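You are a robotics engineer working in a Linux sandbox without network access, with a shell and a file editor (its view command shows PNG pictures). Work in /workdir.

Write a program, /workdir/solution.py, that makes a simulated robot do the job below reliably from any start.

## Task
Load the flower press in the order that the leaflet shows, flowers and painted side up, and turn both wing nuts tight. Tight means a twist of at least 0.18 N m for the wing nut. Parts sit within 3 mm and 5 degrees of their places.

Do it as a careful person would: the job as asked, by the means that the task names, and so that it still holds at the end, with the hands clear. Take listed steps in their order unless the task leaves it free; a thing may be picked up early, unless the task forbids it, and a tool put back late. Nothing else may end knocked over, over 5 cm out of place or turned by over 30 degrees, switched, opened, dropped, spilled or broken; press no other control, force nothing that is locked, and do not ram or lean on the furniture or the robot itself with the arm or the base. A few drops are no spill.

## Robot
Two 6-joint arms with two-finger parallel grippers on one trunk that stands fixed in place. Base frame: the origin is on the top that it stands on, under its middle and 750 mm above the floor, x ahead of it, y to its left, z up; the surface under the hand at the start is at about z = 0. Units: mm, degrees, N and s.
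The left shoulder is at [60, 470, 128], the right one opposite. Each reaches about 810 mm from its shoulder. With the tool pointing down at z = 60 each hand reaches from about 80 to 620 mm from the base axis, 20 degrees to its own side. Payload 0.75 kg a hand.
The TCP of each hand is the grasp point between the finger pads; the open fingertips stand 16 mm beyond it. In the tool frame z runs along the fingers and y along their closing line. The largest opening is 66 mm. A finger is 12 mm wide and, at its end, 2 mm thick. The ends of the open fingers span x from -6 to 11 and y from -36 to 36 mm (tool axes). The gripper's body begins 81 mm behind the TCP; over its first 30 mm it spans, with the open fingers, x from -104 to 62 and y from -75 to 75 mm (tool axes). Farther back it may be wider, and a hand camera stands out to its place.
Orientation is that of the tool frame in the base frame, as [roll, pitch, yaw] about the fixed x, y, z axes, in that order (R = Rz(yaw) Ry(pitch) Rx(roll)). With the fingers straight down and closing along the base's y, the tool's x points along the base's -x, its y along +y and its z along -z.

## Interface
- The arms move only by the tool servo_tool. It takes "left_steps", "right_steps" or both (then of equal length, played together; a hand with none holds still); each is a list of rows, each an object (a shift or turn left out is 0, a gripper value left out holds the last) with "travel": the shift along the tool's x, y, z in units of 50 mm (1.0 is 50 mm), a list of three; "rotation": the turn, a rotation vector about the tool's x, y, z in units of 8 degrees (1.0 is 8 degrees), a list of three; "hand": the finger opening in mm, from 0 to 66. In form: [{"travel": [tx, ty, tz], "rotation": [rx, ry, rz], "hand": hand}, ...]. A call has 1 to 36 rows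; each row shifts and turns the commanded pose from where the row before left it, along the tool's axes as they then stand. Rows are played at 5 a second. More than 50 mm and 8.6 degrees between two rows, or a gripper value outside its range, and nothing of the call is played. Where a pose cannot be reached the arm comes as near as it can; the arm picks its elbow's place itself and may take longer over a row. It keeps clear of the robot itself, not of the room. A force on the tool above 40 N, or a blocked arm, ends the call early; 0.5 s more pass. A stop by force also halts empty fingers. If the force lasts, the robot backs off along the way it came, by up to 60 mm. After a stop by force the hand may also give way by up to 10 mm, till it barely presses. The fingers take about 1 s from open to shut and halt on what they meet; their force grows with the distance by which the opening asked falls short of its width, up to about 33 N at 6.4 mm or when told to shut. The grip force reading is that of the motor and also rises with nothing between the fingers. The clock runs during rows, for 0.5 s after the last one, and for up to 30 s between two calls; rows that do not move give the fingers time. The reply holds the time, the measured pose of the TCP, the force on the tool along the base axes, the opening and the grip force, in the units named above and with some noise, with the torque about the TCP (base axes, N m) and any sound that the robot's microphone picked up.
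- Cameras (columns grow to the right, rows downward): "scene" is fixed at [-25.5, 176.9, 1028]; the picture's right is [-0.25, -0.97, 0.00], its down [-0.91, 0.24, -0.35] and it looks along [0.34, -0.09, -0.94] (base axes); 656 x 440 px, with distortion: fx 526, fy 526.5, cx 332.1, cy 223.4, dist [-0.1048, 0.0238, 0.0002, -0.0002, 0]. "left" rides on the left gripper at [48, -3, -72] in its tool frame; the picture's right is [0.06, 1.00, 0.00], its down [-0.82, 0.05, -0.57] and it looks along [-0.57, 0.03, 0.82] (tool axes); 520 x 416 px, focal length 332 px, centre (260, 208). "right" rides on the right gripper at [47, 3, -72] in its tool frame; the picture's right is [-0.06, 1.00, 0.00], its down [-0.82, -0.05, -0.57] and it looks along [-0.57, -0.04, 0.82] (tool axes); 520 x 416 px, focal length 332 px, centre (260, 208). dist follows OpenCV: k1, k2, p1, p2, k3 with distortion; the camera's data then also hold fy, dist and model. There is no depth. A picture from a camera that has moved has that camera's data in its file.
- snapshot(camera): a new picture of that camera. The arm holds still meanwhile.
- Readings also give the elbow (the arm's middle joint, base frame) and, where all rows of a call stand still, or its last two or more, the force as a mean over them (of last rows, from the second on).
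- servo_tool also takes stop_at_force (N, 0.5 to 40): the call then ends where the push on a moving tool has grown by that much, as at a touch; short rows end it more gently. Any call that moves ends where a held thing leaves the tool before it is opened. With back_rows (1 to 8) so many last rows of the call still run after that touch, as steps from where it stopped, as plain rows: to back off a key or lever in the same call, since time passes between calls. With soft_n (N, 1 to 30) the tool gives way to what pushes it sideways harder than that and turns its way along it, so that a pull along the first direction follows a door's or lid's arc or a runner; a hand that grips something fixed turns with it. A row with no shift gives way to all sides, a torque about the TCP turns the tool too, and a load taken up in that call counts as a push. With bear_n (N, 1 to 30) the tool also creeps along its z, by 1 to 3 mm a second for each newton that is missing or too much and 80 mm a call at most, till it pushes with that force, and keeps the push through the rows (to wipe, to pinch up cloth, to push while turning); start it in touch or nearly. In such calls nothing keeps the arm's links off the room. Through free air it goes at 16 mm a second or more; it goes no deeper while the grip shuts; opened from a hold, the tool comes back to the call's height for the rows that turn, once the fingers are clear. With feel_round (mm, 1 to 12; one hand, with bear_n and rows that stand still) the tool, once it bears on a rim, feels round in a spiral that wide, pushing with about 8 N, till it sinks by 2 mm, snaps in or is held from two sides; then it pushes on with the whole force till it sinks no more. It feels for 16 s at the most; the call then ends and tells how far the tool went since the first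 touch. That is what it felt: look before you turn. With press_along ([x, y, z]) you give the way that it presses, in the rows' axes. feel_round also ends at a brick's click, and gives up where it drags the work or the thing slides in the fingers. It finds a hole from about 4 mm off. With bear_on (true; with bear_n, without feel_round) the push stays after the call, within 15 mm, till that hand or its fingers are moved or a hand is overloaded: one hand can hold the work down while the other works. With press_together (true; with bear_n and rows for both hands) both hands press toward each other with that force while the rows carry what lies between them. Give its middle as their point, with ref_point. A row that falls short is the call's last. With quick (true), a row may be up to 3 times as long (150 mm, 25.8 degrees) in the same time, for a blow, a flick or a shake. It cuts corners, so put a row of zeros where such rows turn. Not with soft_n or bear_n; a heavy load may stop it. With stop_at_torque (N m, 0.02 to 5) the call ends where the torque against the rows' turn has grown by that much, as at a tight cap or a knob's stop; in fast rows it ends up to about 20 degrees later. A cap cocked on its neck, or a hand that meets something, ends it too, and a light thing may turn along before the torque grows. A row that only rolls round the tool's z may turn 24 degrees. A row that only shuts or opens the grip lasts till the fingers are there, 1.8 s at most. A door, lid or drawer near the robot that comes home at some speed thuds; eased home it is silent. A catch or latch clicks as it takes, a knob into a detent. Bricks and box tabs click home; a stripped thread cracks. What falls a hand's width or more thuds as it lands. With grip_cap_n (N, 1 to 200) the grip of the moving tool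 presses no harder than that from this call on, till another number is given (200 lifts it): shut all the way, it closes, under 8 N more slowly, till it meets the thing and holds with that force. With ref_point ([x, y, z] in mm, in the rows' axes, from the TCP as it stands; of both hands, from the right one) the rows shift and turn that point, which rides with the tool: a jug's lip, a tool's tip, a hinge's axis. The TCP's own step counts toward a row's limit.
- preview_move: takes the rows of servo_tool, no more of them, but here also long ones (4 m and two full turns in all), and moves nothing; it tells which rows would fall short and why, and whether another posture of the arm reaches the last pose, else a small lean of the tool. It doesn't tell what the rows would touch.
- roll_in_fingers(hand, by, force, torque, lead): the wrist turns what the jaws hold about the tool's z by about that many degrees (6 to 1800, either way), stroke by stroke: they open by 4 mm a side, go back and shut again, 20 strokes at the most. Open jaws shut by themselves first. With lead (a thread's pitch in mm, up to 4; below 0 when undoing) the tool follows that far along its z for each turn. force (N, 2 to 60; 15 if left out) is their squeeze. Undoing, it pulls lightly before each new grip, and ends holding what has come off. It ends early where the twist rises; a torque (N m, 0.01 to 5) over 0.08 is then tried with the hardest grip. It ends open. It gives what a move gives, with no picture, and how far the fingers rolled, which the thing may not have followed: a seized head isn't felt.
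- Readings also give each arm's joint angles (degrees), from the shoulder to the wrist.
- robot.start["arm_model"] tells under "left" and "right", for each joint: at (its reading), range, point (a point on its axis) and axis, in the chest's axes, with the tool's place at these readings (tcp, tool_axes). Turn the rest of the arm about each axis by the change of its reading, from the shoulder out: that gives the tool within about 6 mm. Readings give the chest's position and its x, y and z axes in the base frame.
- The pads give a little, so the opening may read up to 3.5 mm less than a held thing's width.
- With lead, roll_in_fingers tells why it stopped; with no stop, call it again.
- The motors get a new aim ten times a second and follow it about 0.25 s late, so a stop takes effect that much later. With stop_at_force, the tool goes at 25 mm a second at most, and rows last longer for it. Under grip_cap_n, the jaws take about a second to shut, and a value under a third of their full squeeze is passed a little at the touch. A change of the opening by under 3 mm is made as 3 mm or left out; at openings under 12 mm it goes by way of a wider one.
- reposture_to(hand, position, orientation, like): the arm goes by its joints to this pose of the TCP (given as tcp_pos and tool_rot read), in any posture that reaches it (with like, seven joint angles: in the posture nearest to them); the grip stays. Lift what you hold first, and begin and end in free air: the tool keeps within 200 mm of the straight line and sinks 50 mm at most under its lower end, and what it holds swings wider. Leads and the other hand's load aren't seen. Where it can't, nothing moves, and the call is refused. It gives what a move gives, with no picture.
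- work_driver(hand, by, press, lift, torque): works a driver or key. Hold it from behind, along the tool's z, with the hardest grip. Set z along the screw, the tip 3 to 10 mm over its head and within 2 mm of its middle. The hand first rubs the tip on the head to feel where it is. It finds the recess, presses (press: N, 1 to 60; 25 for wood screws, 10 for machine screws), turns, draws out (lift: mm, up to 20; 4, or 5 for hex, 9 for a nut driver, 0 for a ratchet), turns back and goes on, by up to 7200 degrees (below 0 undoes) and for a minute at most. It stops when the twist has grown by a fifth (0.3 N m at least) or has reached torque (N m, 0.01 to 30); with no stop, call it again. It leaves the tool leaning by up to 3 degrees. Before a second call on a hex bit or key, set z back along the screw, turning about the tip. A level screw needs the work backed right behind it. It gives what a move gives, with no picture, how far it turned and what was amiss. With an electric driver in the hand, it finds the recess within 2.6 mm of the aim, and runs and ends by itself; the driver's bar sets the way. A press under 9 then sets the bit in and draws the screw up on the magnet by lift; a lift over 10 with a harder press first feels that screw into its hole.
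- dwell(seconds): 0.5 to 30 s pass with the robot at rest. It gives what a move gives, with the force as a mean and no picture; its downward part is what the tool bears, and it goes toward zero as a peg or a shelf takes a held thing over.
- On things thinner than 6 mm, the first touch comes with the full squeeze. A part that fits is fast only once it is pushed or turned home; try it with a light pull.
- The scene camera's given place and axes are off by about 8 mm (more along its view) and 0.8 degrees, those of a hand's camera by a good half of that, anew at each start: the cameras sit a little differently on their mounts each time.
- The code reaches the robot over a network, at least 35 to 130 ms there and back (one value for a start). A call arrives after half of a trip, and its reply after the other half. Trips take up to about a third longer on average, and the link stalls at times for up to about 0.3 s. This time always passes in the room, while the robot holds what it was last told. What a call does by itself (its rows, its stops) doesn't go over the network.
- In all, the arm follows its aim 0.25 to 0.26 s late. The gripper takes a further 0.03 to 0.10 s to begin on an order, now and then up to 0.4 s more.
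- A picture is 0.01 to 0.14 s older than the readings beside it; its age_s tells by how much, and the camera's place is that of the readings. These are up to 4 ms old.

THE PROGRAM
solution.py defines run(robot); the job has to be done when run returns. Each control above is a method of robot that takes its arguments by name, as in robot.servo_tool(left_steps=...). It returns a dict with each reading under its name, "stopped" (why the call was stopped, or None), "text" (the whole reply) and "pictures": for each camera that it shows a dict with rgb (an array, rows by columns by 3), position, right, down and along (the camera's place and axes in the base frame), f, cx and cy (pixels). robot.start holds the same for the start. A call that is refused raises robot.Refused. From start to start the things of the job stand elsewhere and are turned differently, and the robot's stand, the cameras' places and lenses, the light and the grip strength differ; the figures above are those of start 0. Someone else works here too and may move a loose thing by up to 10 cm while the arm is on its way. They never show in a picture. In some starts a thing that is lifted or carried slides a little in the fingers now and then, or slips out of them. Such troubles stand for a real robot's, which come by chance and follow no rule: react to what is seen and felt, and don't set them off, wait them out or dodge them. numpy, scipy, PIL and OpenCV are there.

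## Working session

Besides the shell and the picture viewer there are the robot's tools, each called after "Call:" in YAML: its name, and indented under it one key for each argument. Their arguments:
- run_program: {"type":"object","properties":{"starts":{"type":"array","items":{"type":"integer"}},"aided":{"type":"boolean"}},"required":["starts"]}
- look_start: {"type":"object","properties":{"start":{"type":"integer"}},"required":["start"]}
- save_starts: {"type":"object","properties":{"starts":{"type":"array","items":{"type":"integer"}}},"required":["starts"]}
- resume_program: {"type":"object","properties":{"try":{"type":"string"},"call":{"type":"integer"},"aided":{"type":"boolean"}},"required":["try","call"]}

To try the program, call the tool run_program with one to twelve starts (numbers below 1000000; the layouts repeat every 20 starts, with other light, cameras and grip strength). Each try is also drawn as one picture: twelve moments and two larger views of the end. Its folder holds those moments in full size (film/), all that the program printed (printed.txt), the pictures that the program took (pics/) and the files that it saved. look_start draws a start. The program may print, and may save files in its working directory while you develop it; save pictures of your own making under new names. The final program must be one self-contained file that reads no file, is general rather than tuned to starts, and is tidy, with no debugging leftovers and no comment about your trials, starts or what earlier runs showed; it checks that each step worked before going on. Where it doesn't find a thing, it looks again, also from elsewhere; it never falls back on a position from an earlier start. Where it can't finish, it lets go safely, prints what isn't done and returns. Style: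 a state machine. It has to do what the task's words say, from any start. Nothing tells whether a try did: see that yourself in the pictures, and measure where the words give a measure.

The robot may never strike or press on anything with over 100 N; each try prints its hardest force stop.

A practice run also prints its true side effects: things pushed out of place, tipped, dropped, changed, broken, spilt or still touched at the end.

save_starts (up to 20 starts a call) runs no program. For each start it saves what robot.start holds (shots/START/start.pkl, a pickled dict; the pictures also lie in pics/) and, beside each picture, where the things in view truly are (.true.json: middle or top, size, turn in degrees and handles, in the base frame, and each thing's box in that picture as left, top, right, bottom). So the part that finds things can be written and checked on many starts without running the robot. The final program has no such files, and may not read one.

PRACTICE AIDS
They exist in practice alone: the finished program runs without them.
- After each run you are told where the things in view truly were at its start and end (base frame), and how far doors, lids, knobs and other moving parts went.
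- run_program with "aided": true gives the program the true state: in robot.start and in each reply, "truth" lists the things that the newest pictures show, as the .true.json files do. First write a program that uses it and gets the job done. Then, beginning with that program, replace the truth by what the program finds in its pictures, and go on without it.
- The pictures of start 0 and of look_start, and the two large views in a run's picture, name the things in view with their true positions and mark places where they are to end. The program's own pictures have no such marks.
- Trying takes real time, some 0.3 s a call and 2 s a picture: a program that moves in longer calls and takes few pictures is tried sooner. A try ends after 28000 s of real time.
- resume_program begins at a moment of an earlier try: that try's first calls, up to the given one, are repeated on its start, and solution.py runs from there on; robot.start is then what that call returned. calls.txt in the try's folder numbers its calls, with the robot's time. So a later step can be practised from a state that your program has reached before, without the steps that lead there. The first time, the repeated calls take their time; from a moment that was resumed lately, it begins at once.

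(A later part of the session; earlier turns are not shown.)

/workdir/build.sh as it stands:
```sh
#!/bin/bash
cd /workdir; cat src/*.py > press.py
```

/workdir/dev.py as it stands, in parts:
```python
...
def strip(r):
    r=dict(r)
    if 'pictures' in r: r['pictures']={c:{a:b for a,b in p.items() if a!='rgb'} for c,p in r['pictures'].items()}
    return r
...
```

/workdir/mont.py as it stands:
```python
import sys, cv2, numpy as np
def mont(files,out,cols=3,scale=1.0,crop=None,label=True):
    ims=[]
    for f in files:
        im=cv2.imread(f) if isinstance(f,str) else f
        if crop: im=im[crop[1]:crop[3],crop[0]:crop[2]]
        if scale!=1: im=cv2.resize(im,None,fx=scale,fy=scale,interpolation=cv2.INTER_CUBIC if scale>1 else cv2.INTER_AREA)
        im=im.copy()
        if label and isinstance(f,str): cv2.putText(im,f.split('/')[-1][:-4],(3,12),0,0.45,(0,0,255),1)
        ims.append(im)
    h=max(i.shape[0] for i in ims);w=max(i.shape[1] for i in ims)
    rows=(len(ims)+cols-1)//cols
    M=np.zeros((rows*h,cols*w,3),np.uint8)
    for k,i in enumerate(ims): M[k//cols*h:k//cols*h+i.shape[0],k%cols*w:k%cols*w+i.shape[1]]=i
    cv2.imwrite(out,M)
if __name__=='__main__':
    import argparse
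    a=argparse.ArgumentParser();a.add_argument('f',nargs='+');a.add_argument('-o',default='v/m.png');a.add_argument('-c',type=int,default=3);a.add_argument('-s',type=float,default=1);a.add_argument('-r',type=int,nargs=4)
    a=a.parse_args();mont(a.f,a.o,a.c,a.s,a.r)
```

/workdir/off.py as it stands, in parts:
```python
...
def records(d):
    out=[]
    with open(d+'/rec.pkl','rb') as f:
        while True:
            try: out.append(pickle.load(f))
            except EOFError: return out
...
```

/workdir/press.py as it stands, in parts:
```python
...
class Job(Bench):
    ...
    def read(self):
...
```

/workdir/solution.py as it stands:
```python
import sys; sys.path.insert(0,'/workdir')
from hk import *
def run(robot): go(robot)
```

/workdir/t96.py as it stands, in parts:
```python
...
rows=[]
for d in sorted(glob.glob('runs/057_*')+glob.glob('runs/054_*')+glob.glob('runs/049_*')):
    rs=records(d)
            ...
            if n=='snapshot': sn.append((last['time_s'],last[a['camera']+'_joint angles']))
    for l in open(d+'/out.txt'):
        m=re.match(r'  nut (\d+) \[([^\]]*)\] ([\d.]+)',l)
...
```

Call:
run_program:
  starts: [172,173,174,175,176,177,178,179,184,187]
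  aided: true

```text
start 172: the program ran to its end; ended at 1405 s after 771 calls; force stops 0; side effects: none; picture: runs/062_start172/film.png
truly, at the start (base frame, mm): flower press base middle [350.0, 10.0, 41.0], turned 46.0 degrees; corrugated card middle [229.0, 277.0, 16.0], turned -97.0 degrees; lavender blotter middle [395.0, -320.0, 16.0], turned -91.0 degrees; corrugated card middle [303.0, 267.0, 16.0], turned -98.0 degrees; fern blotter middle [245.0, -320.0, 16.0], turned -90.0 degrees; corrugated card middle [378.0, 256.0, 16.0], turned -99.0 degrees; daisy blotter middle [319.0, -320.0, 16.0], turned -89.0 degrees; corrugated card middle [451.0, 246.0, 16.0], turned -100.0 degrees; painted top board middle [469.0, -320.0, 19.0], turned -90.0 degrees; bobbin spacer middle [299.0, 399.0, 12.0], turned -98.0 degrees; washer middle [247.0, -450.0, 15.0], turned -90.0 degrees; bobbin spacer middle [341.0, 380.0, 12.0], turned -121.0 degrees; washer middle [302.0, -450.0, 15.0], turned -90.0 degrees; wing nut middle [344.0, -503.0, 12.0], turned -112.0 degrees; wing nut middle [539.0, -329.0, 7.0], turned -64.0 degrees; card tray middle [345.0, 296.0, 7.0], turned -98.0 degrees
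truly, at the end (base frame, mm): flower press base middle [352.0, 12.0, 41.0], turned 46.0 degrees; corrugated card middle [352.0, 11.0, 18.0], turned 46.0 degrees; lavender blotter middle [352.0, 12.0, 22.0], turned -134.0 degrees; corrugated card middle [352.0, 11.0, 26.0], turned 46.0 degrees; fern blotter middle [352.0, 12.0, 30.0], turned -134.0 degrees; corrugated card middle [353.0, 11.0, 34.0], turned 46.0 degrees; daisy blotter middle [352.0, 12.0, 38.0], turned -134.0 degrees; corrugated card middle [351.0, 11.0, 42.0], turned 46.0 degrees; painted top board middle [351.0, 11.0, 49.0], turned -134.0 degrees; bobbin spacer middle [398.0, 61.0, 60.0], turned -73.0 degrees; washer middle [305.0, -38.0, 68.0], turned -65.0 degrees; bobbin spacer middle [304.0, -37.0, 60.0], turned -64.0 degrees; washer middle [398.0, 61.0, 68.0], turned -51.0 degrees; wing nut middle [305.0, -37.0, 79.0], turned -71.0 degrees; wing nut middle [399.0, 61.0, 79.0], turned -69.0 degrees; card tray middle [345.0, 297.0, 7.0], turned -98.0 degrees
The card is in its place.
The lavender is in its place.
The card is in its place.
The fern is in its place.
The card is in its place.
The daisy is in its place.
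The card is in its place.
The board is in its place.
The spacer is in its place.
The spacer is in its place.
The washer is in its place.
The washer is in its place.
The nut is in its place.
The nut is in its place.
The near nut is tight: the wrist reads 0.44 N m.
The far nut is tight: the wrist reads 0.46 N m.
The near nut is tight: the wrist reads 0.45 N m.
The press is loaded and tight.

start 173: the program ran to its end; ended at 1260 s after 727 calls; force stops 0; side effects: none; picture: runs/062_start173/film.png
truly, at the start (base frame, mm): flower press base middle [339.0, 128.0, 41.0], turned 20.0 degrees; corrugated card middle [245.0, 320.0, 16.0], turned -89.0 degrees; lavender blotter middle [395.0, -220.0, 16.0], turned -91.0 degrees; corrugated card middle [319.0, 320.0, 16.0], turned -89.0 degrees; fern blotter middle [245.0, -220.0, 16.0], turned -90.0 degrees; corrugated card middle [395.0, 320.0, 16.0], turned -91.0 degrees; daisy blotter middle [319.0, -220.0, 16.0], turned -89.0 degrees; corrugated card middle [469.0, 320.0, 16.0], turned -91.0 degrees; painted top board middle [469.0, -220.0, 19.0], turned -90.0 degrees; bobbin spacer middle [297.0, 450.0, 12.0], turned -90.0 degrees; bobbin spacer middle [374.0, 500.0, 7.0], turned -114.0 degrees; wing nut middle [396.0, -340.0, 12.0], turned -171.0 degrees; card tray middle [357.0, 355.0, 7.0], turned -90.0 degrees; blotter tray middle [357.0, -255.0, 9.0], turned -90.0 degrees; press leaflet middle [631.0, 66.0, 133.0], turned -92.0 degrees
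truly, at the end (base frame, mm): flower press base middle [333.0, 123.0, 41.0], turned 20.0 degrees; corrugated card middle [334.0, 123.0, 18.0], turned 19.0 degrees; lavender blotter middle [334.0, 124.0, 22.0], turned -160.0 degrees; corrugated card middle [334.0, 123.0, 26.0], turned 20.0 degrees; fern blotter middle [334.0, 123.0, 30.0], turned -160.0 degrees; corrugated card middle [334.0, 123.0, 34.0], turned 20.0 degrees; daisy blotter middle [334.0, 123.0, 38.0], turned -160.0 degrees; corrugated card middle [334.0, 123.0, 42.0], turned 20.0 degrees; painted top board middle [334.0, 124.0, 49.0], turned -160.0 degrees; bobbin spacer middle [396.0, 146.0, 60.0], turned -63.0 degrees; washer middle [270.0, 100.0, 68.0], turned -139.0 degrees; bobbin spacer middle [270.0, 100.0, 60.0], turned 176.0 degrees; washer middle [397.0, 146.0, 68.0], turned -93.0 degrees; wing nut middle [269.0, 100.0, 79.0], turned -107.0 degrees; wing nut middle [397.0, 146.0, 79.0], turned -98.0 degrees; blotter tray middle [356.0, -256.0, 9.0], turned -91.0 degrees
The card is in its place.
The lavender is in its place.
The card is in its place.
The fern is in its place.
The card is in its place.
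The daisy is in its place.
The card is in its place.
The board is in its place.
The spacer is in its place.
The spacer is in its place.
The washer is in its place.
The washer is in its place.
The nut is in its place.
The nut is in its place.
The near nut is tight: the wrist reads 0.45 N m.
The far nut is tight: the wrist reads 0.48 N m.
The near nut is tight: the wrist reads 0.58 N m.
The press is loaded and tight.

start 174: the program ran to its end; ended at 1310 s after 704 calls; force stops 0; side effects: none; picture: runs/062_start174/film.png
truly, at the start (base frame, mm): flower press base middle [322.0, -85.0, 41.0], turned 44.0 degrees; corrugated card middle [242.0, 226.0, 16.0], turned -89.0 degrees; lavender blotter middle [391.0, -328.0, 16.0], turned -95.0 degrees; corrugated card middle [316.0, 226.0, 16.0], turned -90.0 degrees; fern blotter middle [242.0, -318.0, 16.0], turned -94.0 degrees; corrugated card middle [392.0, 226.0, 16.0], turned -91.0 degrees; daisy blotter middle [315.0, -323.0, 16.0], turned -93.0 degrees; corrugated card middle [466.0, 226.0, 16.0], turned -92.0 degrees; painted top board middle [465.0, -333.0, 19.0], turned -94.0 degrees; bobbin spacer middle [294.0, 356.0, 12.0], turned -90.0 degrees; washer middle [235.0, -448.0, 15.0], turned -94.0 degrees; bobbin spacer middle [335.0, 380.0, 12.0], turned -105.0 degrees; washer middle [290.0, -451.0, 15.0], turned -94.0 degrees; wing nut middle [330.0, -481.0, 12.0], turned -99.0 degrees; wing nut middle [598.0, -316.0, 6.0], turned 98.0 degrees; card tray middle [354.0, 261.0, 7.0], turned -90.0 degrees
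truly, at the end (base frame, mm): flower press base middle [315.0, -80.0, 41.0], turned 45.0 degrees; corrugated card middle [316.0, -80.0, 18.0], turned 45.0 degrees; lavender blotter middle [315.0, -79.0, 22.0], turned -135.0 degrees; corrugated card middle [316.0, -80.0, 26.0], turned 45.0 degrees; fern blotter middle [315.0, -80.0, 30.0], turned -135.0 degrees; corrugated card middle [316.0, -80.0, 34.0], turned 45.0 degrees; daisy blotter middle [315.0, -79.0, 38.0], turned -135.0 degrees; corrugated card middle [315.0, -82.0, 42.0], turned 45.0 degrees; painted top board middle [315.0, -81.0, 49.0], turned -136.0 degrees; bobbin spacer middle [363.0, -33.0, 60.0], turned -65.0 degrees; washer middle [266.0, -128.0, 68.0], turned -71.0 degrees; bobbin spacer middle [266.0, -128.0, 60.0], turned 21.0 degrees; washer middle [363.0, -33.0, 68.0], turned -56.0 degrees; wing nut middle [363.0, -32.0, 79.0], turned -72.0 degrees; wing nut middle [267.0, -128.0, 79.0], turned -84.0 degrees; card tray middle [353.0, 264.0, 7.0], turned -89.0 degrees
The card is in its place.
The lavender is in its place.
The card is in its place.
The fern is in its place.
The card is in its place.
The daisy is in its place.
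The card is in its place.
The board is in its place.
The spacer is in its place.
The spacer is in its place.
The washer is in its place.
The washer is in its place.
The nut is in its place.
The nut is in its place.
The near nut is tight: the wrist reads 0.56 N m.
The far nut is tight: the wrist reads 0.51 N m.
The near nut is tight: the wrist reads 0.49 N m.
The press is loaded and tight.

start 175: the program ran to its end; ended at 1487 s after 820 calls; force stops 0; side effects: none; picture: runs/062_start175/film.png
truly, at the start (base frame, mm): flower press base middle [391.0, -31.0, 41.0], turned -24.0 degrees; corrugated card middle [245.0, 220.0, 16.0], turned -89.0 degrees; lavender blotter middle [391.0, -325.0, 16.0], turned -88.0 degrees; corrugated card middle [319.0, 220.0, 16.0], turned -90.0 degrees; fern blotter middle [241.0, -333.0, 16.0], turned -87.0 degrees; corrugated card middle [395.0, 220.0, 16.0], turned -91.0 degrees; daisy blotter middle [315.0, -329.0, 16.0], turned -86.0 degrees; corrugated card middle [469.0, 220.0, 16.0], turned -92.0 degrees; painted top board middle [465.0, -321.0, 19.0], turned -87.0 degrees; bobbin spacer middle [345.0, 402.0, 7.0], turned -113.0 degrees; washer middle [250.0, -463.0, 15.0], turned -87.0 degrees; bobbin spacer middle [414.0, 400.0, 7.0], turned 70.0 degrees; washer middle [305.0, -460.0, 15.0], turned -87.0 degrees; wing nut middle [360.0, -455.0, 12.0], turned 111.0 degrees; wing nut middle [490.0, -468.0, 12.0], turned 3.0 degrees; blotter tray middle [355.0, -362.0, 9.0], turned -87.0 degrees
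truly, at the end (base frame, mm): flower press base middle [391.0, -30.0, 41.0], turned -24.0 degrees; corrugated card middle [391.0, -30.0, 18.0], turned -24.0 degrees; lavender blotter middle [391.0, -29.0, 22.0], turned 156.0 degrees; corrugated card middle [391.0, -30.0, 26.0], turned -24.0 degrees; fern blotter middle [391.0, -30.0, 30.0], turned 156.0 degrees; corrugated card middle [390.0, -31.0, 34.0], turned -24.0 degrees; daisy blotter middle [391.0, -30.0, 38.0], turned 156.0 degrees; corrugated card middle [390.0, -30.0, 42.0], turned -24.0 degrees; painted top board middle [390.0, -30.0, 49.0], turned 156.0 degrees; bobbin spacer middle [328.0, -2.0, 60.0], turned -48.0 degrees; washer middle [328.0, -2.0, 68.0], turned -48.0 degrees; wing nut middle [329.0, -2.0, 79.0], turned -141.0 degrees; wing nut middle [453.0, -57.0, 79.0], turned -149.0 degrees; card tray middle [364.0, 256.0, 7.0], turned -91.0 degrees; blotter tray middle [352.0, -364.0, 9.0], turned -87.0 degrees; press leaflet middle [630.0, -50.0, 133.0], turned -90.0 degrees
The card is in its place.
The lavender is in its place.
The card is in its place.
The fern is in its place.
The card is in its place.
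The daisy is in its place.
The card is in its place.
The board is in its place.
fit_part: the spacer has slipped out
The spacer is in its place.
The spacer is in its place.
The washer is in its place.
The washer is in its place.
The nut is in its place.
The nut is in its place.
The near nut is tight: the wrist reads 0.46 N m.
The far nut is tight: the wrist reads 0.56 N m.
The near nut is tight: the wrist reads 0.50 N m.
The press is loaded and tight.

start 176: the program ran to its end; ended at 1269 s after 712 calls; force stops 0; side effects: none; picture: runs/062_start176/film.png
truly, at the start (base frame, mm): flower press base middle [386.0, 17.0, 41.0], turned -155.0 degrees; corrugated card middle [244.0, 278.0, 16.0], turned -86.0 degrees; lavender blotter middle [395.0, -220.0, 16.0], turned -91.0 degrees; corrugated card middle [318.0, 282.0, 16.0], turned -87.0 degrees; fern blotter middle [245.0, -220.0, 16.0], turned -90.0 degrees; corrugated card middle [394.0, 286.0, 16.0], turned -88.0 degrees; daisy blotter middle [319.0, -220.0, 16.0], turned -89.0 degrees; corrugated card middle [468.0, 289.0, 16.0], turned -89.0 degrees; painted top board middle [469.0, -220.0, 19.0], turned -90.0 degrees; bobbin spacer middle [290.0, 411.0, 12.0], turned -87.0 degrees; washer middle [247.0, -350.0, 15.0], turned -90.0 degrees; bobbin spacer middle [344.0, 429.0, 12.0], turned 9.0 degrees; washer middle [302.0, -350.0, 15.0], turned -90.0 degrees; wing nut middle [425.0, -405.0, 6.0], turned -176.0 degrees; card tray middle [354.0, 319.0, 7.0], turned -87.0 degrees; blotter tray middle [357.0, -255.0, 9.0], turned -90.0 degrees
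truly, at the end (base frame, mm): flower press base middle [386.0, 14.0, 41.0], turned -153.0 degrees; corrugated card middle [387.0, 14.0, 18.0], turned 27.0 degrees; lavender blotter middle [386.0, 15.0, 22.0], turned -153.0 degrees; corrugated card middle [387.0, 14.0, 26.0], turned 27.0 degrees; fern blotter middle [387.0, 14.0, 30.0], turned -152.0 degrees; corrugated card middle [387.0, 14.0, 34.0], turned 27.0 degrees; daisy blotter middle [387.0, 15.0, 38.0], turned -153.0 degrees; corrugated card middle [387.0, 14.0, 42.0], turned 27.0 degrees; painted top board middle [387.0, 13.0, 49.0], turned -153.0 degrees; bobbin spacer middle [447.0, 44.0, 60.0], turned 2.0 degrees; washer middle [326.0, -18.0, 68.0], turned -132.0 degrees; bobbin spacer middle [327.0, -17.0, 60.0], turned 94.0 degrees; washer middle [447.0, 44.0, 68.0], turned -85.0 degrees; wing nut middle [326.0, -17.0, 79.0], turned -100.0 degrees; wing nut middle [447.0, 45.0, 79.0], turned -87.0 degrees; blotter tray middle [356.0, -255.0, 9.0], turned -90.0 degrees
The card is in its place.
The lavender is in its place.
The card is in its place.
The fern is in its place.
The card is in its place.
The daisy is in its place.
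The card is in its place.
The board is in its place.
The spacer is in its place.
The spacer is in its place.
The washer is in its place.
The washer is in its place.
The nut is in its place.
The nut is in its place.
The near nut is tight: the wrist reads 0.52 N m.
The far nut is tight: the wrist reads 0.43 N m.
The near nut is tight: the wrist reads 0.56 N m.
The press is loaded and tight.

start 177: the program ran to its end; ended at 1401 s after 758 calls; force stops 0; side effects: none; picture: runs/062_start177/film.png
truly, at the start (base frame, mm): flower press base middle [270.0, -114.0, 41.0], turned -30.0 degrees; corrugated card middle [243.0, 204.0, 16.0], turned -87.0 degrees; lavender blotter middle [396.0, -331.0, 16.0], turned -90.0 degrees; corrugated card middle [317.0, 206.0, 16.0], turned -88.0 degrees; fern blotter middle [246.0, -333.0, 16.0], turned -89.0 degrees; corrugated card middle [393.0, 208.0, 16.0], turned -89.0 degrees; daisy blotter middle [320.0, -332.0, 16.0], turned -88.0 degrees; corrugated card middle [467.0, 210.0, 16.0], turned -90.0 degrees; painted top board middle [470.0, -331.0, 19.0], turned -89.0 degrees; bobbin spacer middle [291.0, 335.0, 12.0], turned -88.0 degrees; bobbin spacer middle [392.0, 358.0, 12.0], turned -123.0 degrees; washer middle [304.0, -462.0, 15.0], turned -89.0 degrees; wing nut middle [363.0, -470.0, 12.0], turned 176.0 degrees; wing nut middle [585.0, -318.0, 6.0], turned 150.0 degrees; blotter tray middle [358.0, -367.0, 9.0], turned -89.0 degrees; card tray middle [354.0, 242.0, 7.0], turned -88.0 degrees
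truly, at the end (base frame, mm): flower press base middle [265.0, -111.0, 41.0], turned -30.0 degrees; corrugated card middle [265.0, -112.0, 18.0], turned -30.0 degrees; lavender blotter middle [266.0, -111.0, 22.0], turned 150.0 degrees; corrugated card middle [266.0, -111.0, 26.0], turned -31.0 degrees; fern blotter middle [265.0, -112.0, 30.0], turned 150.0 degrees; corrugated card middle [265.0, -112.0, 34.0], turned -30.0 degrees; daisy blotter middle [266.0, -111.0, 38.0], turned 150.0 degrees; corrugated card middle [264.0, -111.0, 42.0], turned -30.0 degrees; painted top board middle [265.0, -112.0, 49.0], turned 149.0 degrees; bobbin spacer middle [206.0, -77.0, 60.0], turned -98.0 degrees; washer middle [323.0, -145.0, 68.0], turned -54.0 degrees; bobbin spacer middle [322.0, -145.0, 60.0], turned -97.0 degrees; washer middle [205.0, -77.0, 68.0], turned -122.0 degrees; wing nut middle [323.0, -145.0, 79.0], turned -148.0 degrees; wing nut middle [206.0, -76.0, 79.0], turned -151.0 degrees; card tray middle [353.0, 245.0, 7.0], turned -88.0 degrees
The card is in its place.
The lavender is in its place.
The card is in its place.
The fern is in its place.
The card is in its place.
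The daisy is in its place.
The card is in its place.
The board is in its place.
The spacer is in its place.
The spacer is in its place.
The washer is in its place.
The washer is in its place.
The nut is in its place.
The nut is in its place.
The near nut is tight: the wrist reads 0.49 N m.
The far nut is tight: the wrist reads 0.42 N m.
The near nut is tight: the wrist reads 0.53 N m.
The press is loaded and tight.

start 178: the program ran to its end; ended at 1154 s after 677 calls; force stops 0; side effects: none; picture: runs/062_start178/film.png
truly, at the start (base frame, mm): flower press base middle [263.0, -46.0, 41.0], turned -41.0 degrees; corrugated card middle [232.0, 227.0, 16.0], turned -94.0 degrees; lavender blotter middle [395.0, -320.0, 16.0], turned -91.0 degrees; corrugated card middle [306.0, 221.0, 16.0], turned -95.0 degrees; fern blotter middle [245.0, -320.0, 16.0], turned -90.0 degrees; corrugated card middle [382.0, 214.0, 16.0], turned -96.0 degrees; daisy blotter middle [319.0, -320.0, 16.0], turned -89.0 degrees; corrugated card middle [455.0, 207.0, 16.0], turned -97.0 degrees; painted top board middle [469.0, -320.0, 19.0], turned -90.0 degrees; bobbin spacer middle [295.0, 352.0, 12.0], turned -95.0 degrees; washer middle [247.0, -450.0, 15.0], turned -90.0 degrees; bobbin spacer middle [346.0, 369.0, 12.0], turned 36.0 degrees; washer middle [302.0, -450.0, 15.0], turned -90.0 degrees; wing nut middle [377.0, -448.0, 15.0], turned -10.0 degrees; card tray middle [347.0, 252.0, 7.0], turned -95.0 degrees; blotter tray middle [357.0, -355.0, 9.0], turned -90.0 degrees
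truly, at the end (base frame, mm): flower press base middle [262.0, -44.0, 41.0], turned -41.0 degrees; corrugated card middle [262.0, -45.0, 18.0], turned -42.0 degrees; lavender blotter middle [262.0, -44.0, 22.0], turned 138.0 degrees; corrugated card middle [262.0, -45.0, 26.0], turned -41.0 degrees; fern blotter middle [263.0, -45.0, 30.0], turned 139.0 degrees; corrugated card middle [262.0, -45.0, 34.0], turned -42.0 degrees; daisy blotter middle [262.0, -44.0, 38.0], turned 138.0 degrees; corrugated card middle [262.0, -46.0, 42.0], turned -41.0 degrees; painted top board middle [261.0, -44.0, 49.0], turned 138.0 degrees; bobbin spacer middle [211.0, 0.0, 60.0], turned -111.0 degrees; washer middle [211.0, 1.0, 68.0], turned 159.0 degrees; bobbin spacer middle [312.0, -90.0, 60.0], turned 73.0 degrees; washer middle [312.0, -89.0, 68.0], turned -138.0 degrees; wing nut middle [211.0, 1.0, 79.0], turned -157.0 degrees; wing nut middle [313.0, -89.0, 79.0], turned -155.0 degrees; card tray middle [346.0, 253.0, 7.0], turned -95.0 degrees
The card is in its place.
The lavender is in its place.
The card is in its place.
The fern is in its place.
The card is in its place.
The daisy is in its place.
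The card is in its place.
The board is in its place.
The spacer is in its place.
The spacer is in its place.
The washer is in its place.
The washer is in its place.
The nut is in its place.
The nut is in its place.
The near nut is tight: the wrist reads 0.42 N m.
The far nut is tight: the wrist reads 0.46 N m.
The near nut is tight: the wrist reads 0.44 N m.
The press is loaded and tight.

start 179: the program ran to its end; ended at 1447 s after 802 calls; force stops 0; side effects: none; picture: runs/062_start179/film.png
truly, at the start (base frame, mm): flower press base middle [351.0, -71.0, 41.0], turned 116.0 degrees; corrugated card middle [235.0, 235.0, 16.0], turned -92.0 degrees; lavender blotter middle [390.0, -327.0, 16.0], turned -97.0 degrees; corrugated card middle [309.0, 230.0, 16.0], turned -93.0 degrees; fern blotter middle [241.0, -311.0, 16.0], turned -96.0 degrees; corrugated card middle [385.0, 225.0, 16.0], turned -94.0 degrees; daisy blotter middle [315.0, -319.0, 16.0], turned -95.0 degrees; corrugated card middle [459.0, 221.0, 16.0], turned -95.0 degrees; painted top board middle [464.0, -335.0, 19.0], turned -96.0 degrees; bobbin spacer middle [295.0, 361.0, 12.0], turned -94.0 degrees; washer middle [229.0, -441.0, 15.0], turned -96.0 degrees; bobbin spacer middle [375.0, 356.0, 12.0], turned -94.0 degrees; washer middle [284.0, -446.0, 15.0], turned -96.0 degrees; wing nut middle [321.0, -498.0, 10.0], turned -88.0 degrees; wing nut middle [474.0, -485.0, 12.0], turned 1.0 degrees; blotter tray middle [349.0, -358.0, 9.0], turned -96.0 degrees
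truly, at the end (base frame, mm): flower press base middle [343.0, -66.0, 41.0], turned 117.0 degrees; corrugated card middle [343.0, -66.0, 18.0], turned -63.0 degrees; lavender blotter middle [343.0, -65.0, 22.0], turned 117.0 degrees; corrugated card middle [342.0, -66.0, 26.0], turned -63.0 degrees; fern blotter middle [343.0, -66.0, 30.0], turned 116.0 degrees; corrugated card middle [342.0, -67.0, 34.0], turned -63.0 degrees; daisy blotter middle [343.0, -66.0, 38.0], turned 117.0 degrees; corrugated card middle [342.0, -66.0, 42.0], turned -63.0 degrees; painted top board middle [342.0, -66.0, 49.0], turned 116.0 degrees; bobbin spacer middle [312.0, -5.0, 60.0], turned -177.0 degrees; washer middle [311.0, -5.0, 68.0], turned -179.0 degrees; bobbin spacer middle [373.0, -126.0, 60.0], turned -176.0 degrees; washer middle [373.0, -126.0, 68.0], turned -131.0 degrees; wing nut middle [312.0, -5.0, 79.0], turned 173.0 degrees; wing nut middle [373.0, -126.0, 79.0], turned 172.0 degrees; card tray middle [346.0, 264.0, 7.0], turned -93.0 degrees
The card is in its place.
The lavender is in its place.
The card is in its place.
The fern is in its place.
The card is in its place.
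The daisy is in its place.
The card is in its place.
The board is in its place.
The spacer is in its place.
The spacer is in its place.
The washer is in its place.
The washer is in its place.
The nut is in its place.
fetch_nut: the wing nut has slipped out
The nut is in its place.
The near nut is tight: the wrist reads 0.50 N m.
The far nut is tight: the wrist reads 0.60 N m.
The near nut is tight: the wrist reads 0.56 N m.
The press is loaded and tight.

start 184: the program ran to its end; ended at 1321 s after 718 calls; force stops 0; side effects: none; picture: runs/062_start184/film.png
truly, at the start (base frame, mm): flower press base middle [277.0, 19.0, 41.0], turned -30.0 degrees; corrugated card middle [247.0, 286.0, 16.0], turned -86.0 degrees; lavender blotter middle [392.0, -258.0, 16.0], turned -91.0 degrees; corrugated card middle [321.0, 289.0, 16.0], turned -87.0 degrees; fern blotter middle [242.0, -258.0, 16.0], turned -90.0 degrees; corrugated card middle [397.0, 292.0, 16.0], turned -88.0 degrees; daisy blotter middle [316.0, -258.0, 16.0], turned -89.0 degrees; corrugated card middle [470.0, 296.0, 16.0], turned -89.0 degrees; painted top board middle [466.0, -257.0, 19.0], turned -90.0 degrees; bobbin spacer middle [293.0, 418.0, 12.0], turned -88.0 degrees; washer middle [245.0, -388.0, 15.0], turned -90.0 degrees; bobbin spacer middle [377.0, 435.0, 12.0], turned 113.0 degrees; washer middle [300.0, -388.0, 15.0], turned -90.0 degrees; wing nut middle [402.0, -389.0, 12.0], turned -28.0 degrees; wing nut middle [551.0, -210.0, 6.0], turned 99.0 degrees; card tray middle [357.0, 326.0, 7.0], turned -88.0 degrees
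truly, at the end (base frame, mm): flower press base middle [270.0, 12.0, 41.0], turned -30.0 degrees; corrugated card middle [270.0, 11.0, 18.0], turned -30.0 degrees; lavender blotter middle [271.0, 12.0, 22.0], turned 150.0 degrees; corrugated card middle [271.0, 12.0, 26.0], turned -30.0 degrees; fern blotter middle [271.0, 11.0, 30.0], turned 150.0 degrees; corrugated card middle [270.0, 11.0, 34.0], turned -30.0 degrees; daisy blotter middle [270.0, 13.0, 38.0], turned 150.0 degrees; corrugated card middle [270.0, 11.0, 42.0], turned -30.0 degrees; painted top board middle [270.0, 12.0, 49.0], turned 149.0 degrees; bobbin spacer middle [328.0, -22.0, 60.0], turned -29.0 degrees; washer middle [328.0, -21.0, 68.0], turned -176.0 degrees; bobbin spacer middle [211.0, 47.0, 60.0], turned 170.0 degrees; washer middle [211.0, 46.0, 68.0], turned -81.0 degrees; wing nut middle [329.0, -22.0, 79.0], turned -142.0 degrees; wing nut middle [211.0, 46.0, 79.0], turned -151.0 degrees; blotter tray middle [354.0, -295.0, 9.0], turned -90.0 degrees
The card is in its place.
The lavender is in its place.
The card is in its place.
The fern is in its place.
The card is in its place.
The daisy is in its place.
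The card is in its place.
The board is in its place.
The spacer is in its place.
The spacer is in its place.
The washer is in its place.
The washer is in its place.
The nut is in its place.
The nut is in its place.
The near nut is tight: the wrist reads 0.42 N m.
The far nut is tight: the wrist reads 0.44 N m.
The near nut is tight: the wrist reads 0.51 N m.
The press is loaded and tight.

start 187: the program ran to its end; ended at 1219 s after 691 calls; force stops 0; side effects: none; picture: runs/062_start187/film.png
truly, at the start (base frame, mm): flower press base middle [282.0, -72.0, 41.0], turned -148.0 degrees; corrugated card middle [233.0, 221.0, 16.0], turned -90.0 degrees; lavender blotter middle [396.0, -298.0, 16.0], turned -94.0 degrees; corrugated card middle [307.0, 220.0, 16.0], turned -91.0 degrees; fern blotter middle [246.0, -290.0, 16.0], turned -93.0 degrees; corrugated card middle [383.0, 219.0, 16.0], turned -92.0 degrees; daisy blotter middle [320.0, -294.0, 16.0], turned -92.0 degrees; corrugated card middle [457.0, 217.0, 16.0], turned -93.0 degrees; painted top board middle [470.0, -302.0, 19.0], turned -93.0 degrees; bobbin spacer middle [287.0, 350.0, 12.0], turned -91.0 degrees; washer middle [242.0, -420.0, 15.0], turned -93.0 degrees; bobbin spacer middle [344.0, 340.0, 12.0], turned 164.0 degrees; washer middle [297.0, -423.0, 15.0], turned -93.0 degrees; wing nut middle [390.0, -436.0, 12.0], turned 94.0 degrees; wing nut middle [567.0, -385.0, 6.0], turned -172.0 degrees; card tray middle [346.0, 254.0, 7.0], turned -91.0 degrees
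truly, at the end (base frame, mm): flower press base middle [278.0, -73.0, 41.0], turned -148.0 degrees; corrugated card middle [278.0, -73.0, 18.0], turned 32.0 degrees; lavender blotter middle [278.0, -72.0, 22.0], turned -148.0 degrees; corrugated card middle [278.0, -73.0, 26.0], turned 32.0 degrees; fern blotter middle [278.0, -72.0, 30.0], turned -148.0 degrees; corrugated card middle [279.0, -73.0, 34.0], turned 32.0 degrees; daisy blotter middle [278.0, -72.0, 38.0], turned -148.0 degrees; corrugated card middle [279.0, -73.0, 42.0], turned 32.0 degrees; painted top board middle [278.0, -73.0, 49.0], turned -149.0 degrees; bobbin spacer middle [220.0, -109.0, 60.0], turned -37.0 degrees; washer middle [220.0, -109.0, 68.0], turned -152.0 degrees; bobbin spacer middle [335.0, -37.0, 60.0], turned -124.0 degrees; washer middle [335.0, -37.0, 68.0], turned 7.0 degrees; wing nut middle [335.0, -37.0, 79.0], turned -79.0 degrees; wing nut middle [220.0, -109.0, 79.0], turned -94.0 degrees; card tray middle [346.0, 256.0, 7.0], turned -91.0 degrees
The card is in its place.
The lavender is in its place.
The card is in its place.
The fern is in its place.
The card is in its place.
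The daisy is in its place.
The card is in its place.
The board is in its place.
The spacer is in its place.
The spacer is in its place.
The washer is in its place.
The washer is in its place.
The nut is in its place.
The nut is in its place.
The near nut is tight: the wrist reads 0.45 N m.
The far nut is tight: the wrist reads 0.44 N m.
The near nut is tight: the wrist reads 0.54 N m.
The press is loaded and tight.
```

```bash
cd /workdir; cat > t97.py <<'E'
from off import *
import re
for pat in ('runs/057_*','runs/062_*'):
    drops=[];opens=[];fin=[];offs=[];free=[];n=0
    for d in sorted(glob.glob(pat)):
        L=open(d+'/out.txt').read().replace('np.float64(','').splitlines()
        for k,l in enumerate(L):
            m=re.match(r'  stroke (\d+) ([\d.]+) ([\d.]+) \[([^\]]*)\] (.*) ([\d.]+)$',l)
            if not m: continue
            tw=np.array([float(x.strip(' )')) for x in m[4].split(',')]); n+=1
            if tw.max()>0.3:
                drops.append((np.maximum.accumulate(tw)-tw).max()); opens.append(float(m[6]))
                mm=re.match(r'  meet \d+ q6 -?\d+ \[([^\]]*)\]',L[k+1])
                if mm: offs.append(np.hypot(*[float(x) for x in mm[1].split()][:2]))
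            elif len(tw)>4 and float(m[2])+float(m[3])<2000: free.append(np.median(tw[1:]))
    print(pat,n,'seatings',len(drops),'\n drops',np.sort(drops)[-8:],'\n opening',np.sort(opens)[[0,len(opens)//2,-3,-2,-1]],'\n offs',np.sort(offs)[[len(offs)//2,-3,-2,-1]],'\n free twist',np.percentile(free,[0,50,90,100]) if free else None)
E
python3 t97.py; grep -h "stroke" runs/062_start177/out.txt | sed 's/np.float64//g' | cut -c1-200 | tail -14
```

```text
runs/057_* 328 seatings 38 
 drops [0.04 0.04 0.05 0.05 0.07 0.13 0.23 0.36] 
 opening [19.1 21.4 22.1 22.1 22.9] 
 offs [2.3  5.4  6.28 6.61] 
 free twist [0.   0.03 0.04 0.06]
runs/062_* 271 seatings 30 
 drops [0.02 0.02 0.04 0.04 0.04 0.05 0.09 0.2 ] 
 opening [13.3 17.6 18.6 18.7 19.1] 
 offs [1.64 4.97 5.11 5.46] 
 free twist [0.01 0.04 0.04 0.05]
  stroke 1195 0.0 152.58245521444206 [0.0] None 15.4
  stroke 1203 132.58245521444206 193.6166411850488 [0.0] None 15.5
  stroke 1210 306.1990963994908 201.09586853636324 [0.0] None 15.7
  stroke 1216 487.29496493585407 200.19494573702048 [0.0] None 15.4
  stroke 1225 667.4899106728745 198.61587902829186 [0.0] None 15.5
  stroke 1234 846.1057897011664 197.7149586631716 [0.0] None 15.7
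  stroke 1240 1023.820748364338 197.40521766123834 [0.0] None 15.2
  stroke 1247 1201.2259660255763 198.80518718146377 [0.0] None 15.4
  stroke 1253 1380.03115320704 200.34147890833003 [0.0] None 15.7
  stroke 1266 1560.37263211537 207.0 [0.0, 0.05, 0.07, -0.01, 0.04, 0.02, 0.03, 0.04, 0.04, 0.05] None 15.7
  stroke 1279 1747.37263211537 207.0 [0.0, 0.06, 0.02, 0.02, 0.01, 0.02, 0.06, 0.04, 0.05, 0.09] None 15.4
  stroke 1291 1934.37263211537 207.0 [0.0, 0.02, 0.05, 0.04, 0.03, 0.01, 0.03, 0.03, 0.04, 0.04] None 15.6
  stroke 1304 2121.37263211537 85.28571428571428 [0.0, 0.01, 0.01, 0.33, 0.41, 0.42] None 18.5
  stroke 1354 2400.0 39.0 [0.0, 0.0, 0.19, 0.53] None 17.3
```

View /workdir/runs/062_start175/film.png

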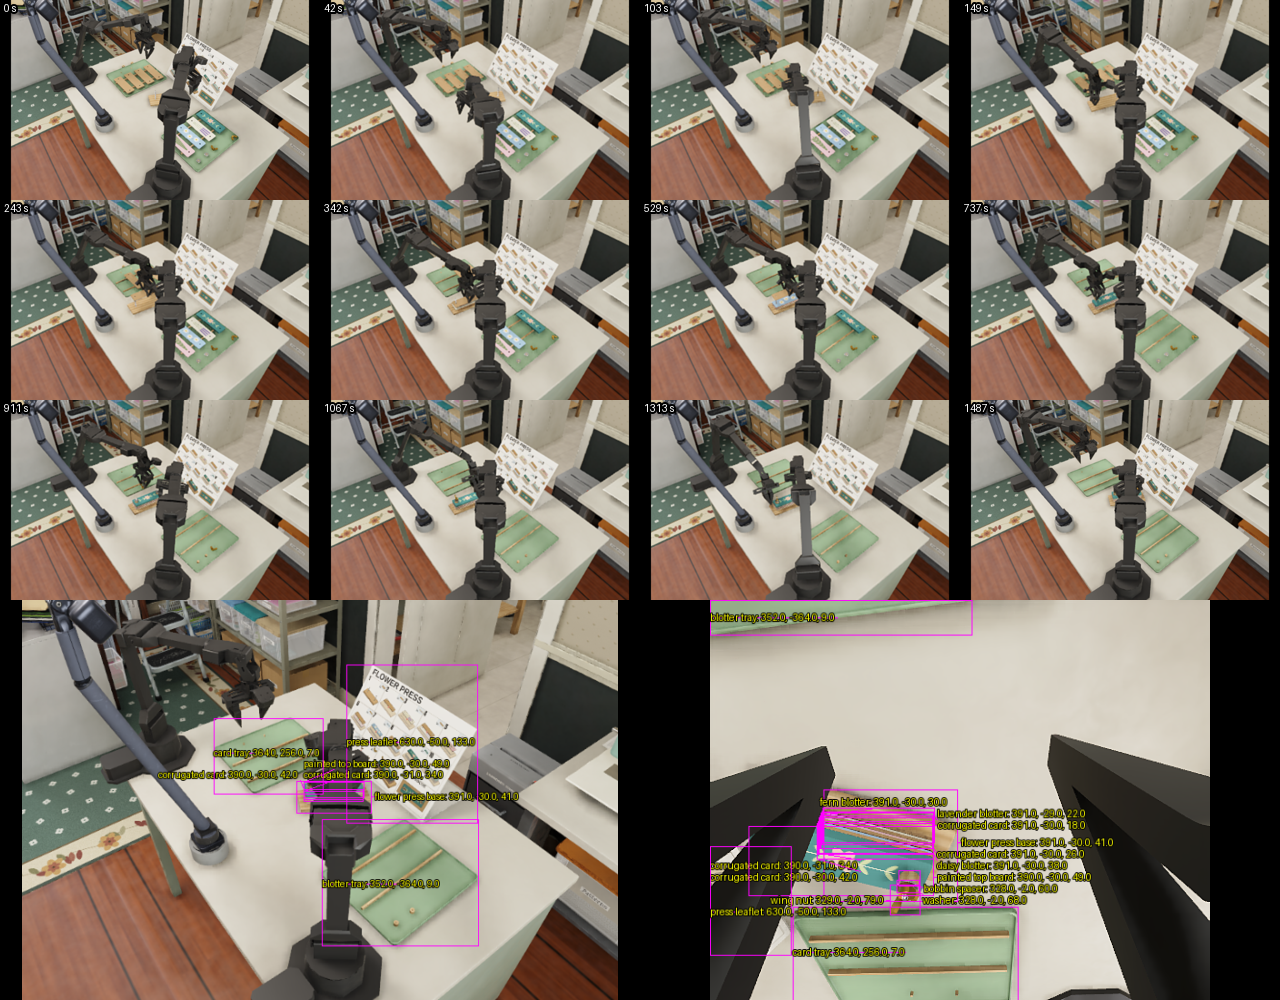

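```bash
cd /workdir && python3 - <<'E'
from off import *
rs=records('runs/062_start175')
shown=0
for n,a,r in rs[::-1]:
    if n=='snapshot' and r.get('truth'):
        t=[(x.get('name'),x.get('middle')) for x in r['truth'] if any(k in str(x.get('name')) for k in('spacer','washer','nut'))]
        if len(t)==6: print(r.get('time_s'),t); break
E
./build.sh && python3 final.py && python3 -c "import solution" && cp solution.py old/solution_063.py && cp -r src old/src_063; grep -n "hook\|# dev\|open(\|pickle\|truth\|import " solution.py; grep -n "def outline" -B6 -A6 solution.py | head -70
```

```text
None [('bobbin spacer', None), ('washer', None), ('bobbin spacer', None), ('washer', None), ('wing nut', None), ('wing nut', None)]
unused in outline {'eye'}
undefined set()
long [] lines 2041
6:import collections
7:import itertools
9:import cv2
10:import numpy as np
11:from scipy.optimize import linear_sum_assignment
272-    normals = np.repeat([[np.cos(a), np.sin(a), 0] for a in (middle + half, middle - half)], count, 0)
273-    points = np.r_[centre[:2], 0] + radius * normals + np.outer(np.tile(np.linspace(low, high, count), 2), Z)
274-    return points, normals, np.tile(Z, (2 * count, 1))
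275-
276-
277-def plate_outline(kind):
278:    def outline(eye):
279-        return join(slab_outline(eye, PLATE_LENGTH, PLATE_WIDTH, THICKNESS[kind]),
280-                    circle_outline(X * HOLE_X, HOLE_R), circle_outline(-X * HOLE_X, HOLE_R))
281-    return outline
282-
283-
284-def ring_outline(kind):
285-    """A spacer or a washer whose top is at z = 0."""
286-    radius, height, bevel = RING_RADIUS[kind], THICKNESS[kind], RING_BEVEL[kind]
287-
288:    def outline(eye):
289-        parts = [circle_outline(-bevel * Z, radius, 56, eye, -1), circle_outline((bevel - height) * Z, radius, 56, eye, 1)]
290-        if kind == "spacer":
291-            return join(*parts, circle_outline(0 * Z, HOLE_R, 20))
292-        if np.hypot(*eye[:2]) > 0.3 * eye[2] and eye[2] < 120:
293-            parts.append(circle_outline(0 * Z, radius - bevel, 56, eye, 1))
294-        return join(*parts, circle_outline(0 * Z, HOLE_R, 28, eye, 1), circle_outline(-height * Z, HOLE_R, 28, eye, -1))
--
342-    enter, leave = np.minimum(a, b).max(1), np.maximum(a, b).min(1)
343-    return (enter < leave) & (enter < 1) & (leave > 0)
344-
345-
346-def base_outline(stack, covered=(0.0, 0.0)):
347-    """The base under plates of this height; covered tells how far other parts reach up each bolt beyond that."""
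348:    def outline(eye):
349-        parts, top = [slab_outline(eye, BASE_LENGTH, BASE_WIDTH, BASE_SIDE)], BOLT_TOP - BASE_TOP
350-        for x, extra in zip((HOLE_X, -HOLE_X), covered):
351-            low = stack + extra + 4
352-            if low < top - 3:
353-                parts.append(rod_outline(eye, X * x, BOLT_R, low, top - 2, max(4, int((top - low) / 3))))
354-                parts.append(circle_outline(np.array([x, 0, top - 0.4]), BOLT_R - 0.1, 24, eye, -1))
--
357-        keep = ~behind_box(eye, points, -half, half + Z * (stack + 1)) | (stack == 0)
358-        return points[keep], normals[keep], tangents[keep]
359-    return outline
360-
361-
362-def finger_outline(opening):
363:    def outline(eye):
364-        parts = []
365-        for s in (1, -1):
366-            corners = (FINGER + Y * opening / 2) * [1, s, 1]
367-            for a, b, count, normal in ((0, 1, 14, X), (2, 3, 10, -Y * s), (3, 4, 16, -Y * s)):
368-                along = np.linspace(0.1, 0.9, count)[:, None]
369-                parts.append((corners[a] + along * (corners[b] - corners[a]), np.tile(normal, (count, 1)),
```

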